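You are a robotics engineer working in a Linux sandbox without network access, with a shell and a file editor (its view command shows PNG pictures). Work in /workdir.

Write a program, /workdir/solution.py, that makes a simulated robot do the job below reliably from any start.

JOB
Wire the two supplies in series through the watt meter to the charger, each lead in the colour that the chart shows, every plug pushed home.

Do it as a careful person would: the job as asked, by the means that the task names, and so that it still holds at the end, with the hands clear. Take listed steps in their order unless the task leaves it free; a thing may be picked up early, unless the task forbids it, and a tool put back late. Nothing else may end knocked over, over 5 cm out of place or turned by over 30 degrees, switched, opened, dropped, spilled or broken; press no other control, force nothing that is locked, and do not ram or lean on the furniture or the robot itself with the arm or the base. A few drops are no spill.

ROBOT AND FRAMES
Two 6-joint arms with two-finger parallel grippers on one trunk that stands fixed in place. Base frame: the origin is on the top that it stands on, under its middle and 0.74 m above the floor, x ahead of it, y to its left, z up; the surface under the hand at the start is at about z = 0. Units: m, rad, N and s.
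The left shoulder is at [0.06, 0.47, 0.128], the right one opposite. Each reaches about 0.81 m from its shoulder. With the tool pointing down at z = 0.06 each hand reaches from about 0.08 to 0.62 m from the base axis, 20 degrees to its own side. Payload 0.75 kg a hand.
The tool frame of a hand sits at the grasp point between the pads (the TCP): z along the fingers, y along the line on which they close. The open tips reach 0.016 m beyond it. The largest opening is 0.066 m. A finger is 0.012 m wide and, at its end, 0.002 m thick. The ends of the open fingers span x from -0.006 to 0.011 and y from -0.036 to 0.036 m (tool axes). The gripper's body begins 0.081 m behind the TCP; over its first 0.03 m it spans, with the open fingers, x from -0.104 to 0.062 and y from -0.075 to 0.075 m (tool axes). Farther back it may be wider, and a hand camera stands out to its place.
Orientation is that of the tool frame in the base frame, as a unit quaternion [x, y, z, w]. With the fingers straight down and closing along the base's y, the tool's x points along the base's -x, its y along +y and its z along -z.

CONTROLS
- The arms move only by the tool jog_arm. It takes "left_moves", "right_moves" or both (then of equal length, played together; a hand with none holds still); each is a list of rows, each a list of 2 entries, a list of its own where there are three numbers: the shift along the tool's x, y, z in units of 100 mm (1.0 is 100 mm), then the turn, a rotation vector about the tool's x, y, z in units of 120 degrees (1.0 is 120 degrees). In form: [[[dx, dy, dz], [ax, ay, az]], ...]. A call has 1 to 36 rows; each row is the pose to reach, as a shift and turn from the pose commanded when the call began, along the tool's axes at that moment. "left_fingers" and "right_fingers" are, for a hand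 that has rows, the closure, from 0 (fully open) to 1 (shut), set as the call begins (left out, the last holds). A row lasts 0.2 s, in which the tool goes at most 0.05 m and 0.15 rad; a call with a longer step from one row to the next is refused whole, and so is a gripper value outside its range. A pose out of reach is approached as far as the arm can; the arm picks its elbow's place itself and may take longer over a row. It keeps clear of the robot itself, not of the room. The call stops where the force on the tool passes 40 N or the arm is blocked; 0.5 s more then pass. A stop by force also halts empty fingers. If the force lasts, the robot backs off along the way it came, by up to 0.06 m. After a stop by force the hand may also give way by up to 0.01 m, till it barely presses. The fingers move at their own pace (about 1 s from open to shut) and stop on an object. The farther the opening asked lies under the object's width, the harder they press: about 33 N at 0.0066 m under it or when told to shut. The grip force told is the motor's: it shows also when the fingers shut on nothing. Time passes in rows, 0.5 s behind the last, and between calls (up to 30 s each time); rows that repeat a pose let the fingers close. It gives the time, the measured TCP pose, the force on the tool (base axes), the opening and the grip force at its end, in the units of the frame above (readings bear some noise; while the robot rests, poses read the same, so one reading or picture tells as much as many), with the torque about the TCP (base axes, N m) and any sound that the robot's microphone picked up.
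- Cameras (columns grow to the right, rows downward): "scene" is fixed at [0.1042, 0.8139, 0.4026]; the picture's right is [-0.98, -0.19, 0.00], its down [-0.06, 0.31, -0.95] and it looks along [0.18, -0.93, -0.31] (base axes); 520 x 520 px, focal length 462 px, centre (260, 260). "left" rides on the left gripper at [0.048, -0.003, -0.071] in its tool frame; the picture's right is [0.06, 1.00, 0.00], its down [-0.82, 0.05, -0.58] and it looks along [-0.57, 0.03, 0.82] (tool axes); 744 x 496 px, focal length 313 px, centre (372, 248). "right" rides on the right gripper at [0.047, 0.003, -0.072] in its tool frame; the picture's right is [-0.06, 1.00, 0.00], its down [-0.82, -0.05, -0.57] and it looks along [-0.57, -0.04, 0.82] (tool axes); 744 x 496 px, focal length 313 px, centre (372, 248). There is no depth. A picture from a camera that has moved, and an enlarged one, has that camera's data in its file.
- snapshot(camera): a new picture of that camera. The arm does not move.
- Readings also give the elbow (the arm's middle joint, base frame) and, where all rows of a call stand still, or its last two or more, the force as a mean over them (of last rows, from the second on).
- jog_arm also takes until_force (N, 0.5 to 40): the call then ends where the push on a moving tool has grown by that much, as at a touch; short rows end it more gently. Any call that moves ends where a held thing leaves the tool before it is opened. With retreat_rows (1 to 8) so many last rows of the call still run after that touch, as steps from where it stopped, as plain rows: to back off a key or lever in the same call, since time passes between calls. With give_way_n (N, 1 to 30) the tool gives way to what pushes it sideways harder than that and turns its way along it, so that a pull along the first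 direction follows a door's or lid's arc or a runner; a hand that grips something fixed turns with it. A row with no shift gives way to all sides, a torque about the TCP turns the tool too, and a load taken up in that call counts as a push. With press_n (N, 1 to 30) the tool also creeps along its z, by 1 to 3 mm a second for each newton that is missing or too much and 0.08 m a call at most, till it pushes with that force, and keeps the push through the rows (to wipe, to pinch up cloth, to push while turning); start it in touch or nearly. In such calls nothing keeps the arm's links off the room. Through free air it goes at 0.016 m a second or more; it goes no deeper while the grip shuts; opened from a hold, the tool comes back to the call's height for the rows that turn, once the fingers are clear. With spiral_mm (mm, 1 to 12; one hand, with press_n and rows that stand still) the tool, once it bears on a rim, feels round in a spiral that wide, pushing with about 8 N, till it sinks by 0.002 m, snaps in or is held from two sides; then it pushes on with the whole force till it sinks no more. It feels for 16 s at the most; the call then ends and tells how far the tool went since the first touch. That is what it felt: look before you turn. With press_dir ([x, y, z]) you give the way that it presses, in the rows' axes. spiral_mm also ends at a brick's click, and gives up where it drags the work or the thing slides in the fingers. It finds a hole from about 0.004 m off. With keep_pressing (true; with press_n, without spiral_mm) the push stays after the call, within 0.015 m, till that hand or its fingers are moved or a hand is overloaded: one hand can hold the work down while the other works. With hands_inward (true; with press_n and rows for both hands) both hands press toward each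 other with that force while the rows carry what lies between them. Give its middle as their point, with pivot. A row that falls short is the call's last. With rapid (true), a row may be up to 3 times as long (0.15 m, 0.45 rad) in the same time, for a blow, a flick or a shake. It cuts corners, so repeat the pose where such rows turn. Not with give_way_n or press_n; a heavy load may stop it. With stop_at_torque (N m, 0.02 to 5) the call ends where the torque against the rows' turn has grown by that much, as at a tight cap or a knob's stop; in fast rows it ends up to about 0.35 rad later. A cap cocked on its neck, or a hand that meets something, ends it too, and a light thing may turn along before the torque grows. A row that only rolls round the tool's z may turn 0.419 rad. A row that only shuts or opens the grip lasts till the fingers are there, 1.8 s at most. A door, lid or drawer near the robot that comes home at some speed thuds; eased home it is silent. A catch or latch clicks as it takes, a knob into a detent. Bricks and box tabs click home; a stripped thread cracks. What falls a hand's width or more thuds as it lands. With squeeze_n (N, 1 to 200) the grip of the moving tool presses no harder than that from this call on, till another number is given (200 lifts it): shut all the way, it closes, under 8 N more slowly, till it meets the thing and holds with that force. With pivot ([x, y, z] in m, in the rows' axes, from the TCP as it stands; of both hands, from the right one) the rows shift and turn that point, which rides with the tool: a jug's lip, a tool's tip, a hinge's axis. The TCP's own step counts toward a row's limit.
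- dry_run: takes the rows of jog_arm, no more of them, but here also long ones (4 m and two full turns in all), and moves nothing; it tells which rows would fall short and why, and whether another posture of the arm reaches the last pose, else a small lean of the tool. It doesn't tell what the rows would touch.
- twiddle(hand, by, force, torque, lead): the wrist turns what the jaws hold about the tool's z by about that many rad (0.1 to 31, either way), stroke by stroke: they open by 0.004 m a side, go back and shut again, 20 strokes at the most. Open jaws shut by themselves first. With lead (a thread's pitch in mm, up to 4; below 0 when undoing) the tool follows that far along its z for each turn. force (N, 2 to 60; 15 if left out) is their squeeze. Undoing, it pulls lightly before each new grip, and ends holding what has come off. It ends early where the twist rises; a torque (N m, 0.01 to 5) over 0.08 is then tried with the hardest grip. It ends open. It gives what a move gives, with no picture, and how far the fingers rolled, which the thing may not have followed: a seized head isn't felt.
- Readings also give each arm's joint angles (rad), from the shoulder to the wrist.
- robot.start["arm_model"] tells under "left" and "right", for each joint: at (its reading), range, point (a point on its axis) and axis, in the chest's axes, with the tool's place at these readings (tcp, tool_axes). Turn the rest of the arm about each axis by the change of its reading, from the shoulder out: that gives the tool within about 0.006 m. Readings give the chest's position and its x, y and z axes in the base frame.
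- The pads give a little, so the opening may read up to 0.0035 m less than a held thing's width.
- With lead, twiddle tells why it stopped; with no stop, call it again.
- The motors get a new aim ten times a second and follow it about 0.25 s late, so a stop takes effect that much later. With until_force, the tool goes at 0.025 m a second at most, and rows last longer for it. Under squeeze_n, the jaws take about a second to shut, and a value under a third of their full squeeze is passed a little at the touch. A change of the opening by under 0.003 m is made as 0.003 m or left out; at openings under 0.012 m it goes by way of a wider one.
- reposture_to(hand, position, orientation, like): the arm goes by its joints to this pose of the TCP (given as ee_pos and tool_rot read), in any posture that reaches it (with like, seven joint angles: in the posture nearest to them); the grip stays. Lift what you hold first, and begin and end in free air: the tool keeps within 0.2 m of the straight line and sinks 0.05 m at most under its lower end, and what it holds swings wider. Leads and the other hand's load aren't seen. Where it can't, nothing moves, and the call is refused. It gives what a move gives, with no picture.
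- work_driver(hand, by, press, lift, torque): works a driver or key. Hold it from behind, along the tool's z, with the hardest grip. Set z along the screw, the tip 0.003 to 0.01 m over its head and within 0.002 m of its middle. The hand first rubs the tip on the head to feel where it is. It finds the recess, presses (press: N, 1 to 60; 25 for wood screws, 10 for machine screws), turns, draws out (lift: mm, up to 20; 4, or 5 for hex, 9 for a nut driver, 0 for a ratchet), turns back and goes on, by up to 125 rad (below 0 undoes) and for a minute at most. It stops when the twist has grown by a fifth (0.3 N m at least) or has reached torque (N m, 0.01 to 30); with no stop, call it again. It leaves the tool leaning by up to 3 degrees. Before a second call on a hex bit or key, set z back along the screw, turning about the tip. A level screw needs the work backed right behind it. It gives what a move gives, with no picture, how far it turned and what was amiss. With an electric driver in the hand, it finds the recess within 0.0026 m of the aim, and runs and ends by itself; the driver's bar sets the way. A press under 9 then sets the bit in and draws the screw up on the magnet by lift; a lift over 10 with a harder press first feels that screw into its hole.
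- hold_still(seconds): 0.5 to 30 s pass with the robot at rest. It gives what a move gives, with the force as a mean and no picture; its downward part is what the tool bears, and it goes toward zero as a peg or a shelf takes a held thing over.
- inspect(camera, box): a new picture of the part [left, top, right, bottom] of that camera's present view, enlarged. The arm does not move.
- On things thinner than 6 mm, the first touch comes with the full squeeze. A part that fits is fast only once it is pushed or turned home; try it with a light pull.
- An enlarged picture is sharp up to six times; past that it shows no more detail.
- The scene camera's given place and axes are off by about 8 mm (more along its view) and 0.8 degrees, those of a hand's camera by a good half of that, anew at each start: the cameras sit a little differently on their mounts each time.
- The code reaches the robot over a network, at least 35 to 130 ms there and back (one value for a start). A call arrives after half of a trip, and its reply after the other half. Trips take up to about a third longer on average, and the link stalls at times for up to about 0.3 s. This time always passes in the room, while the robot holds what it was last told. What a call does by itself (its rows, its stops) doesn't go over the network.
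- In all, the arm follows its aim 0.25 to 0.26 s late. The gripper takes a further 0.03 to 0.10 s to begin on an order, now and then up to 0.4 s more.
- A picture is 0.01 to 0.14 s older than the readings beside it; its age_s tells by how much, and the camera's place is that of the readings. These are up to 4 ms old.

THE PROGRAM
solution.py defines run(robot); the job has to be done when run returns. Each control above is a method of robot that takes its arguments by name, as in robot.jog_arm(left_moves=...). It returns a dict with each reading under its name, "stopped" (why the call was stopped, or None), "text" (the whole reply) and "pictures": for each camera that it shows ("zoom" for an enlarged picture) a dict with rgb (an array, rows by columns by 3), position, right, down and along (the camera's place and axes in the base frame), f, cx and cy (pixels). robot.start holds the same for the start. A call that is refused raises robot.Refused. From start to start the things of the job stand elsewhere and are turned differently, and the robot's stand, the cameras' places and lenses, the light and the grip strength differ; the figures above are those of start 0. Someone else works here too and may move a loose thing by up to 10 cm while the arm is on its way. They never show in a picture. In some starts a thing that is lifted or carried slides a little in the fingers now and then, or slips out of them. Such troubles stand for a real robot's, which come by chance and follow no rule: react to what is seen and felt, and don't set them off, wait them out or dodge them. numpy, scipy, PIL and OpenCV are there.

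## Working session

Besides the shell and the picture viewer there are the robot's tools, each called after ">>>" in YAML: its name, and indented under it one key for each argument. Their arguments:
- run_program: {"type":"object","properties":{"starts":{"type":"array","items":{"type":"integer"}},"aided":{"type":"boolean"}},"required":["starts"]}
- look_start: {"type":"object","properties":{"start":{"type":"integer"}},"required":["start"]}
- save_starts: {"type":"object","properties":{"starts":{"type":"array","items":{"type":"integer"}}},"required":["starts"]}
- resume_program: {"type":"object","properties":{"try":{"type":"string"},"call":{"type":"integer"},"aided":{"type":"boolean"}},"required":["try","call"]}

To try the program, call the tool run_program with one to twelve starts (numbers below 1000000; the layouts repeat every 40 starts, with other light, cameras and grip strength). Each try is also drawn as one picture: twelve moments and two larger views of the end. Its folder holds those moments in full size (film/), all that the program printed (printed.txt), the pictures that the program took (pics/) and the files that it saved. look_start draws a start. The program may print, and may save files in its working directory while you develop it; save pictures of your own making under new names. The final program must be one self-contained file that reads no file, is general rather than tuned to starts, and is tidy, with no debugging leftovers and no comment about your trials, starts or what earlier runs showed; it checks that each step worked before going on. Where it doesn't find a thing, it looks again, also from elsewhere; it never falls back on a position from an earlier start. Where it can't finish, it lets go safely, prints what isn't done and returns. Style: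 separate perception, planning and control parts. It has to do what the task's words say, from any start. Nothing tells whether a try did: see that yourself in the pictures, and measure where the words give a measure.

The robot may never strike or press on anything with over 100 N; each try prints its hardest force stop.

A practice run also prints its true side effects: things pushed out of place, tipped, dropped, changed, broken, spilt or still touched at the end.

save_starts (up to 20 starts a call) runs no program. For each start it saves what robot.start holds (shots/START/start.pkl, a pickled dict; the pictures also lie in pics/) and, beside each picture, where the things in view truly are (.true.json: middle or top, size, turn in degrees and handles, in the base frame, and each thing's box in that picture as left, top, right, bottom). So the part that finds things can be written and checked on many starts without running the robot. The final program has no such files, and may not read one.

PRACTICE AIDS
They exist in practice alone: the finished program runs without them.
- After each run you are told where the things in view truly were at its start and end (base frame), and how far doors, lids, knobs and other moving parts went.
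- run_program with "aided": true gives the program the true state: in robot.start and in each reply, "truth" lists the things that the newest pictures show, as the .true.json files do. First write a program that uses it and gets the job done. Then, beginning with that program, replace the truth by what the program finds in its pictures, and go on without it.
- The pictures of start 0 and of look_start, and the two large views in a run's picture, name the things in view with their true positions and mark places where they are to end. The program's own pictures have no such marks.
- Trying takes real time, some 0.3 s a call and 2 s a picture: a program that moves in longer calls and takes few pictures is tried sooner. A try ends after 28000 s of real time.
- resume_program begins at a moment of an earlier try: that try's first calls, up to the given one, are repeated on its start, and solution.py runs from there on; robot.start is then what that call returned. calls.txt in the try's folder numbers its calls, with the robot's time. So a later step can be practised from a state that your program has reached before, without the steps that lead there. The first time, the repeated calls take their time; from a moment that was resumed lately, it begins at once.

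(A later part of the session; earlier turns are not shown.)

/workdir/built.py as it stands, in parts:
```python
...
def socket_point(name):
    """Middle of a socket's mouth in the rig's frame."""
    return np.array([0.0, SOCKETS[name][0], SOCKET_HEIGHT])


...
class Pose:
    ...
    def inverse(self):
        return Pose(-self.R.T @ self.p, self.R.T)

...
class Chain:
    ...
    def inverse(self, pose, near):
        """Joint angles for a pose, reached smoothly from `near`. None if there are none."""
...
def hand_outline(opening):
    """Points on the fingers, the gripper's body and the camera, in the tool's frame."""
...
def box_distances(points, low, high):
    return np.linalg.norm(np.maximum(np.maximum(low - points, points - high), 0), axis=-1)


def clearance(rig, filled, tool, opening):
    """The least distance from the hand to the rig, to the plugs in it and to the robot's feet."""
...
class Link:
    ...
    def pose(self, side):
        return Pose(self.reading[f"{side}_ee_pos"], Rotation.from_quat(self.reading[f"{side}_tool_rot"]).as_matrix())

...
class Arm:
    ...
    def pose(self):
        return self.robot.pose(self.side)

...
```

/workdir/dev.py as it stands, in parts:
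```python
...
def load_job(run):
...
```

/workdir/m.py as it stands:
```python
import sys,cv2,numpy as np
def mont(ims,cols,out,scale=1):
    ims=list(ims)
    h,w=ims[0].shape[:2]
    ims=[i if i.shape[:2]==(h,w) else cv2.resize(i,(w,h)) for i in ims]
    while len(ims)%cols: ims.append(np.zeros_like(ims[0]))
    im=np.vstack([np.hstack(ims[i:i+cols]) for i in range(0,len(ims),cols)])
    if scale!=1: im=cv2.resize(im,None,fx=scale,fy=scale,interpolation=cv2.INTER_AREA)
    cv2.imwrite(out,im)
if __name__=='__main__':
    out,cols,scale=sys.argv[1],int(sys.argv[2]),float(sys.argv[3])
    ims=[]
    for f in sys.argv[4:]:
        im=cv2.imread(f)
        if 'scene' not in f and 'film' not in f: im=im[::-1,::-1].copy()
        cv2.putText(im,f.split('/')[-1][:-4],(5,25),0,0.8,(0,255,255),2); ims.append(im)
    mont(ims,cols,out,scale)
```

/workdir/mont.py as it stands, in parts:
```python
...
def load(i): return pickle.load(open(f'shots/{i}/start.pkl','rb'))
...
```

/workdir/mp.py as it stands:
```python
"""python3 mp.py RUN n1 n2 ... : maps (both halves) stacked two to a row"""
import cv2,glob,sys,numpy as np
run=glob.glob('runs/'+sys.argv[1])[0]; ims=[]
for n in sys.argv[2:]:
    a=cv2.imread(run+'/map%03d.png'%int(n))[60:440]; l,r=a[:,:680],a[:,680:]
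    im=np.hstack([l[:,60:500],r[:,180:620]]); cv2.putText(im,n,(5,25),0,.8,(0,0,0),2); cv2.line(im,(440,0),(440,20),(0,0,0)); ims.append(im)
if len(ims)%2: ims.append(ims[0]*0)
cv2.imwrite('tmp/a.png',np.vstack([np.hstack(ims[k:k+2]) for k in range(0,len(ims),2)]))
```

View /workdir/tmp/a.png

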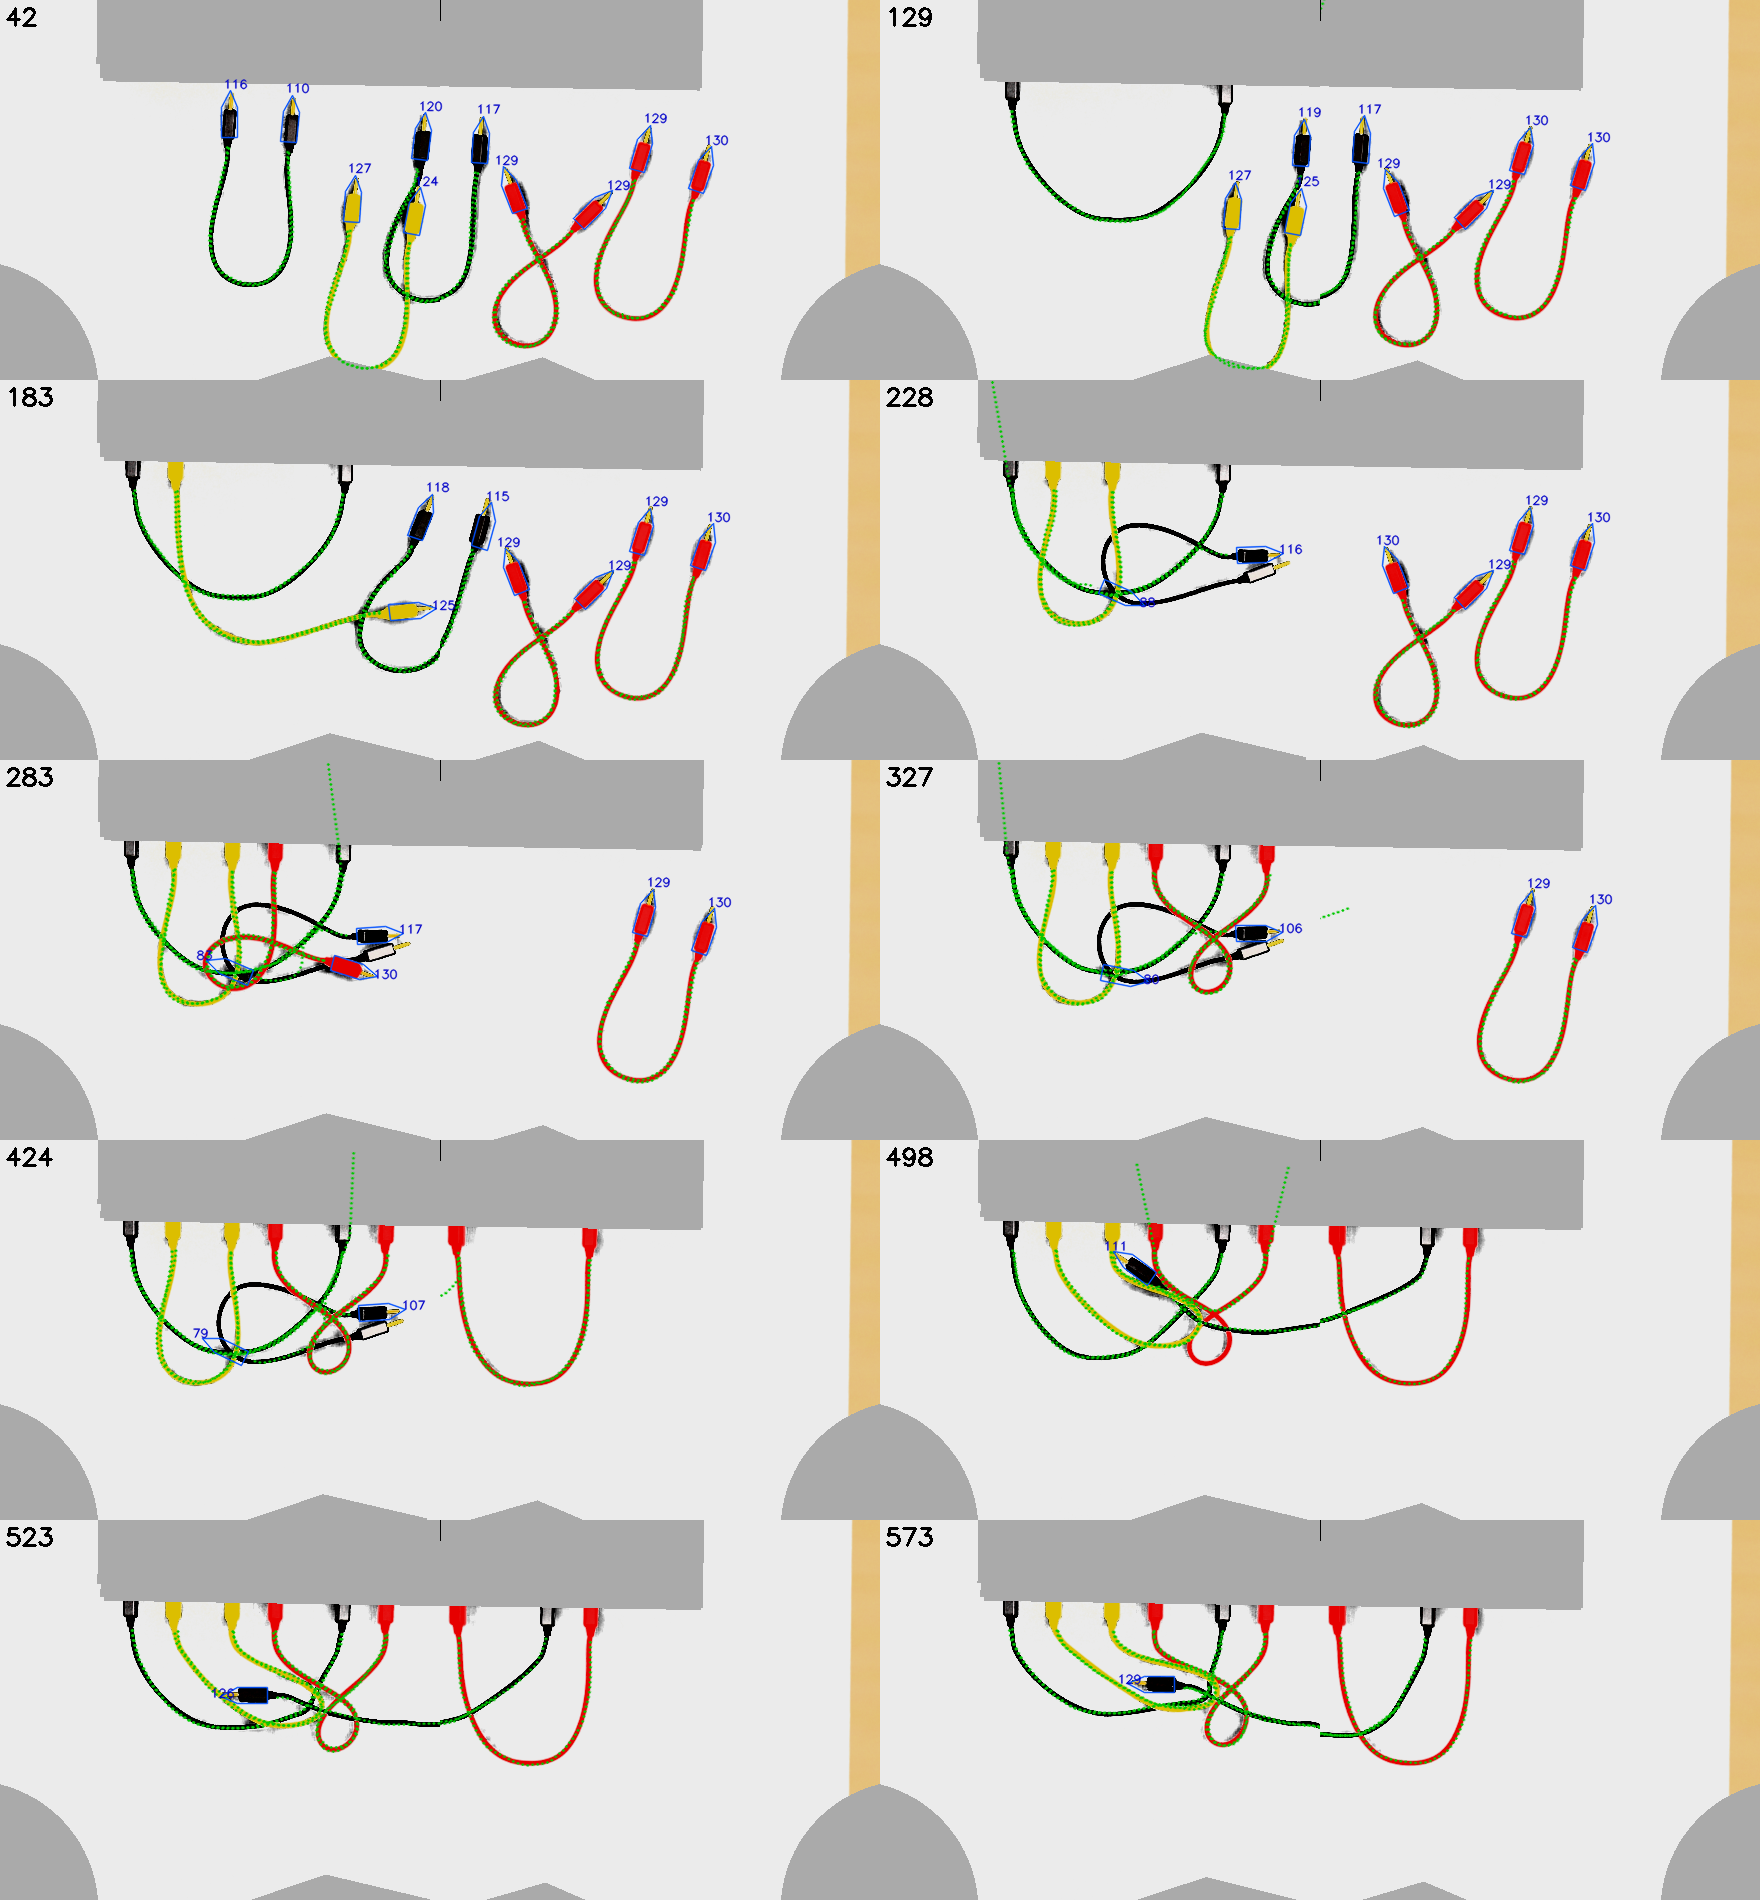

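```bash
cd /workdir && for r in 261 279 276 265 278; do echo "== $r"; grep -E "STEP|SETBACK|failed|snag|SHORT|opening 0.01[5-9]|opening 0.00|opening 0.02" runs/035_start$r/notes.txt | cut -c1-130; done
```

```text
== 261
42 STEP right red [299.5 -159.5] 9 meter out + cost 0.03 [22, 15, 0, 0, 28]
87 STEP right red [299.0 -197.5] -48 charger + cost -6.00 [22, 15, 0, 0, 28]
139 STEP left yellow [277.5 240.5] 32 supply 1 + cost 0.11 [22, 15, 0, 0, 28]
176 STEP left yellow [322.5 181.5] -15 supply 2 - cost -6.00 [22, 15, 0, 0, 28]
216 STEP right black [317.5 44.0] 2 charger - cost 1.33 [22, 15, 0, 0, 28]
260 STEP left black [284.0 66.5] 57 meter out - cost -5.91 [22, 15, 0, 0, 28]
306 STEP left red [320.5 54.5] 45 supply 2 + cost 0.12 [22, 15, 0, 0, 28]
350 STEP left red [327.5 27.5] -32 meter in + cost -5.90 [22, 15, 0, 0, 28]
389 STEP left black [434.5 370.5] 23 meter in - cost 0.99 [22, 15, -12, 0, 21]
395 SETBACK the fingers didn't shut on the plug alone 
404 STEP left black [408.5 427.0] 27 supply 1 - cost 1.66 [25, 15, 0, 0, 28]
459 STEP left black [335.0 321.5] 50 meter in - cost 0.46 [22, 27, -12, 0, 21]
464 SETBACK the left arm was stopped 
472 STEP left black [336.5 322.0] 47 meter in - cost 0.19 [22, 27, -12, 0, 21]
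477 SETBACK the left arm was stopped 
485 STEP left black [336.5 321.0] 54 drag[256. 233.][-23. -39.] cost 2.45 [0, 0, 0, 0, 20]
489 cable opening 0.0026
501 STEP left black [343.5 235.0] 5 drag[294. 231.][-70.   0.] cost -1.14 [0, 0, 0, 0, 20]
505 cable opening 0.0026
518 STEP left black [279.0 189.0] -45 drag[250. 217.][23. 39.] cost -1.09 [0, 0, 0, 0, 20]
522 cable opening 0.0026
534 STEP left black [313.0 222.0] -22 meter in - cost -2.49 [25, 15, 0, 0, 28]
== 279
42 STEP left black [280.5 229.5] -18 meter in - cost 1.06 [22, 15, 0, 0, 28]
87 STEP left black [270.5 229.5] 50 supply 1 - cost -4.50 [22, 15, 0, 0, 28]
130 STEP left yellow [247.5 164.5] 37 supply 1 + cost 1.78 [22, 15, 0, 0, 28]
171 STEP left yellow [311.0 94.5] -24 supply 2 - cost -4.25 [22, 15, 0, 0, 21]
211 STEP left red [268.0 -47.5] 13 supply 2 + cost 3.54 [25, 15, 0, 0, 28]
260 STEP left red [255.5 -29.0] -58 meter in + cost -5.92 [22, 15, 0, 0, 28]
305 STEP right red [288.5 -213.5] -12 meter out + cost 0.02 [22, 15, 0, 0, 28]
352 STEP right red [259.5 -228.5] -58 charger + cost -5.97 [22, 15, 0, 0, 28]
391 STEP left black [249.5 38.0] -48 drag[169. 113.][-104.   60.] cost 2.15 [0, 0, 0, 0, 20]
395 cable opening 0.0028
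410 STEP left black [72.0 86.0] -105 spot[254. -30.] cost 2.15 [25, 27, 0, 0, 28]
440 STEP right black [234.5 -24.0] -47 charger - cost 0.00 [22, 15, 0, 0, 28]
494 STEP left black [308.0 151.0] 58 meter out - cost 23.48 [19, 15, 0, 12, 21]
500 SETBACK the fingers didn't shut on the plug alone 
509 STEP right black [306.5 152.5] 58 meter out - cost 22.51 [25, 27, 0, -12, 28]
515 SETBACK the fingers didn't shut on the plug alone 
524 STEP left black [309.5 150.5] 57 meter out - cost 22.79 [19, 15, 0, 12, 21]
529 SETBACK the left arm was stopped 
537 STEP left black [310.0 150.0] 53 drag[266.  83.][-23. -39.] cost 23.81 [0, 0, 0, 0, 20]
541 cable opening 0.0028
553 STEP left black [279.5 137.5] 70 drag[235.  17.][ -0. -95.] cost 4.17 [0, 0, 0, 0, 20]
557 cable opening 0.0025
561 snag [-2.0 26.0 1.0] [251.4 -41.5 18.0]
562 SETBACK the lead snagged 
571 STEP right black [271.0 119.0] 78 drag[233.  16.][  -0. -120.] cost -2.07 [0, 0, 0, 0, 20]
575 cable opening 0.0028
579 snag [8.0 26.0 3.0] [239.8 -29.6 33.7]
580 SETBACK the lead snagged 
589 STEP right black [277.5 103.5] 72 drag[232.  -5.][ -0. -95.] cost 0.06 [0, 0, 0, 0, 20]
593 cable opening 0.0025
597 snag [4.0 19.0 1.0] [234.2 -51.6 30.9]
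598 SETBACK the lead snagged 
607 STEP right black [299.5 72.0] 67 drag[255.  -5.][-61. -35.] cost 1.80 [0, 0, 0, 0, 20]
612 cable opening 0.0028
642 SETBACK no loose plug is in sight and within reach 
650 STEP right black [255.0 28.0] 58 drag[227. -12.][-61. -35.] cost -1.02 [0, 0, 0, 0, 20]
654 cable opening 0.0028
667 STEP right black [187.5 1.5] 78 meter out - cost -5.93 [22, 15, 0, 0, 28]
== 276
42 STEP left black [283.5 217.5] 0 meter in - cost 1.03 [22, 15, 0, 0, 28]
88 STEP left black [276.0 252.5] 52 supply 1 - cost -6.00 [22, 15, 0, 0, 28]
138 STEP left yellow [285.5 165.5] 3 supply 1 + cost 0.09 [22, 15, 0, 0, 28]
187 STEP left yellow [293.5 111.0] -40 supply 2 - cost -5.10 [22, 15, -12, 0, 21]
239 STEP left red [288.5 -54.0] -30 supply 2 + cost 3.68 [22, 15, 0, 0, 28]
286 STEP left red [263.0 -55.0] -60 meter in + cost -4.30 [22, 15, 0, 0, 28]
329 STEP right red [244.0 -210.0] 15 meter out + cost 0.02 [22, 15, 0, 0, 28]
383 STEP right red [252.5 -215.5] -63 charger + cost -6.00 [22, 15, 0, 0, 28]
432 STEP right black [282.0 19.5] -47 charger - cost 0.52 [19, 15, 0, 0, 28]
477 STEP left black [343.0 29.0] -40 drag[282.  65.][-39. -23.] cost -2.74 [0, 0, 0, 0, 20]
481 cable opening 0.0026
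493 STEP left black [321.5 112.0] 33 drag[278.  89.][-35. -61.] cost 1.79 [0, 0, 0, 0, 20]
498 cable opening 0.0029
512 STEP left black [323.5 80.5] 13 drag[285.  72.][-45.   0.] cost 0.24 [0, 0, 0, 0, 20]
516 cable opening 0.0026
528 STEP left black [313.0 115.0] 32 drag[270.  89.][-35. -61.] cost 0.01 [0, 0, 0, 0, 20]
533 cable opening 0.0026
537 snag [1.0 11.0 0.0] [244.8 35.4 20.8]
538 SETBACK the lead snagged 
548 STEP left black [308.0 115.5] 40 meter out - cost 2.84 [19, 15, -12, 0, 21]
560 snag [0.0 10.0 -1.0] [301.2 57.8 75.1]
561 failed the lead snagged
563 SETBACK the lead snagged 
576 STEP right black [313.5 103.5] 28 meter out - cost 8.42 [25, 27, -12, 0, 21]
588 failed the lead slipped out of the hand
588 SETBACK the lead slipped out of the hand 
601 STEP right black [312.0 61.0] -7 meter out - cost 3.03 [15, 27, 0, 12, 21]
603 SETBACK the plug doesn't lie as it was mapped 
611 STEP right black [311.5 60.5] -8 meter out - cost 3.02 [15, 27, 0, 12, 21]
613 SETBACK the plug doesn't lie as it was mapped 
621 STEP right black [316.5 87.5] 13 meter out - cost 8.06 [25, 27, 0, 0, 28]
623 SETBACK the plug doesn't lie as it was mapped 
631 STEP left black [315.5 87.0] 15 drag[247.  74.][ -0. -45.] cost 10.46 [0, 0, 0, 0, 20]
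635 cable opening 0.0026
647 STEP left black [306.5 96.5] 32 drag[245.  63.][ -0. -45.] cost 8.37 [0, 0, 0, 0, 20]
651 cable opening 0.0029
663 STEP right black [185.0 115.5] 99 meter out - cost -4.90 [22, 15, 0, 0, 28]
== 265
42 STEP left black [296.5 242.5] -3 meter in - cost 1.03 [22, 15, 0, 0, 28]
85 STEP left black [281.5 265.5] 52 supply 1 - cost -5.98 [22, 15, 0, 0, 28]
133 STEP left yellow [291.5 199.0] -12 supply 1 + cost 0.00 [22, 15, 0, 0, 28]
185 STEP left yellow [280.0 138.0] -38 supply 2 - cost -6.00 [22, 15, 0, 0, 28]
235 STEP left red [301.5 -92.5] -5 supply 2 + cost 0.27 [22, 27, 0, 0, 28]
236 SHORT [293.5 -88.5 147.2]
236 SETBACK the left arm was stopped 
243 STEP left red [302.0 -93.0] -5 supply 2 + cost 0.81 [22, 15, -12, 0, 28]
289 STEP left red [246.0 -63.0] -73 meter in + cost -5.96 [22, 15, 0, 0, 28]
330 STEP right black [278.5 -8.0] 6 charger - cost 0.05 [22, 15, 0, 0, 28]
374 STEP right black [284.5 8.0] 43 meter out - cost -5.91 [22, 15, 0, 0, 28]
413 STEP right red [245.5 -216.0] -8 meter out + cost 0.05 [22, 15, 0, 0, 28]
458 STEP right red [231.0 -216.5] -73 charger + cost -6.00 [22, 15, 0, 0, 28]
== 278
42 STEP left yellow [304.0 193.0] -3 supply 1 + cost 0.00 [22, 15, 0, 0, 28]
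80 STEP left yellow [301.5 133.5] -27 supply 2 - cost -6.00 [22, 15, 0, 0, 28]
128 STEP left red [235.5 -55.5] 28 supply 2 + cost 2.97 [22, 15, 0, 0, 28]
177 STEP left red [249.5 -31.5] -65 meter in + cost -5.81 [22, 15, 0, 0, 28]
222 STEP right red [293.0 -213.5] 15 meter out + cost 0.01 [22, 15, 0, 0, 28]
277 STEP right red [274.0 -211.5] -54 charger + cost -5.97 [22, 15, 0, 0, 28]
315 STEP right black [301.0 30.5] 5 charger - cost 0.80 [25, 15, 12, 0, 21]
329 snag [10.0 21.0 -8.0] [276.0 -33.4 77.4]
330 failed the lead snagged
331 SETBACK the lead snagged 
344 STEP left black [265.5 31.5] 5 drag[186.  20.][ -0. -70.] cost 2.18 [0, 0, 0, 0, 20]
348 cable opening 0.0029
361 STEP right black [270.5 -29.0] 3 charger - cost 0.02 [22, 15, 0, 0, 28]
414 STEP right black [248.0 38.5] 60 drag[216. -14.][-35. -61.] cost -4.09 [0, 0, 0, 0, 20]
418 cable opening 0.0026
431 STEP right black [219.0 -17.0] 70 meter out - cost -5.59 [22, 15, 0, 0, 28]
447 failed the plug has turned too far in the fingers
452 SETBACK the plug has turned too far in the fingers 
465 STEP right black [223.5 -16.0] 70 meter out - cost -5.14 [19, 15, 0, 0, 28]
504 STEP left black [284.0 287.0] -2 meter in - cost 0.05 [22, 15, 0, 0, 28]
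554 STEP left black [254.0 259.5] 60 drag[235. 224.][ 23. -39.] cost -2.52 [0, 0, 0, 0, 20]
558 cable opening 0.0026
570 STEP left black [280.5 219.5] 52 supply 1 - cost -2.95 [22, 15, 0, 0, 28]
```

```bash
cd /workdir && cat > tmp/stops.py <<'EOF'
import pickle,sys,numpy as np
for run in sys.argv[1:]:
    L=pickle.load(open(run+'/log.pkl','rb'))
    for i,(n,k,r) in enumerate(L):
        if r.get('stopped') or 'out of reach' in r.get('text',''):
            side='left' if 'left_moves' in k else 'right'
            print(run[-3:],i,side,len(k.get(side+'_moves',[])),r['stopped'],'|',r['text'].split('\n')[0][:230],np.round(np.array(r[side+'_ee_pos'])*1000),r[side+'_wrist_force'])
    del L
EOF
python3 tmp/stops.py runs/035_start261 runs/035_start279 runs/035_start265 runs/035_start276
```

```text
261 293 left 5 stopped in row 5 (left hand): the arm was blocked; the commanded pose is now the measured one | time_s: 616.9 [356.  10.  52.] [-2.0, 5.3, 0.6]
261 464 left 7 stopped in row 3 (left hand): the force on the tool passed its limit at 51 N (the readings are from after the stop); the commanded pose is now the measured one | time_s: 969.3 [326. 322.  48.] [-1.5, 0.2, 2.7]
261 477 left 7 stopped in row 4 (left hand): the force on the tool passed its limit at 55 N (the readings are from after the stop); the commanded pose is now the measured one | time_s: 993.9 [326. 323.  47.] [-1.6, 0.2, 1.2]
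279 529 left 6 stopped in row 5 (left hand): the force on the tool passed its limit at 43 N (the readings are from after the stop); the commanded pose is now the measured one | time_s: 1091.9 [305. 147.  51.] [-3.7, 2.7, 6.5]
265 236 left 21 None | time_s: 501.8 [294. -88. 147.] [-1.8, 6.5, 0.4]
276 588 right 5 stopped in row 4 (right hand): the held thing left the tool; the commanded pose is now the measured one | time_s: 1254.0 [286.  25.  76.] [0.9, 2.6, 0.7]
```

```bash
cd /workdir && cat > tmp/x.py <<'EOF'
from dev import *
for run,ns in (('runs/035_start261',(464,477)),('runs/035_start279',(529,))):
    job,vs,L=load_job(run); ST=pickle.load(open(run+'/states.pkl','rb'))
    for n in ns:
        st=[s for s in ST if s[0]<=n][-1]; job.calibration.state=st[1]; job.robot.reading=L[n][2]; h=job.hands[0]
        pts=job.rig.inverse(h.pose(hand_outline(h.opening)))
        d={name:box_distances(pts-socket_point(name),[-BODY_LENGTH-BOOT_LENGTH,-BODY_HALF,-BODY_HALF],[0,BODY_HALF,BODY_HALF]) for name in st[3]}
        name=min(d,key=lambda k:d[k].min())
        print(run,n,name,'distance mm',round(d[name].min()*1000,1),'point from socket',((pts[d[name].argmin()]-socket_point(name))*1000).round(1),'rig',round(clearance(job.rig,(),h.pose,h.opening)*1000,1))
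    del job,vs,L
EOF
python3 - < tmp/x.py; python3 mp.py 035_start279 42 130 171 211 260 305 391 410 440 494; cp tmp/a.png tmp/b.png; python3 mp.py 035_start276 42 187 239 286 329 432 477 493
```

```text
runs/035_start261 464 supply 1 - distance mm 0.0 point from socket [-29.7   5.2  -2. ] rig 21.8
runs/035_start261 477 supply 1 - distance mm 0.0 point from socket [-30.3   5.7  -3. ] rig 22.5
runs/035_start279 529 supply 2 + distance mm 1.0 point from socket [-38.6  -7.3   5.1] rig 17.5
```

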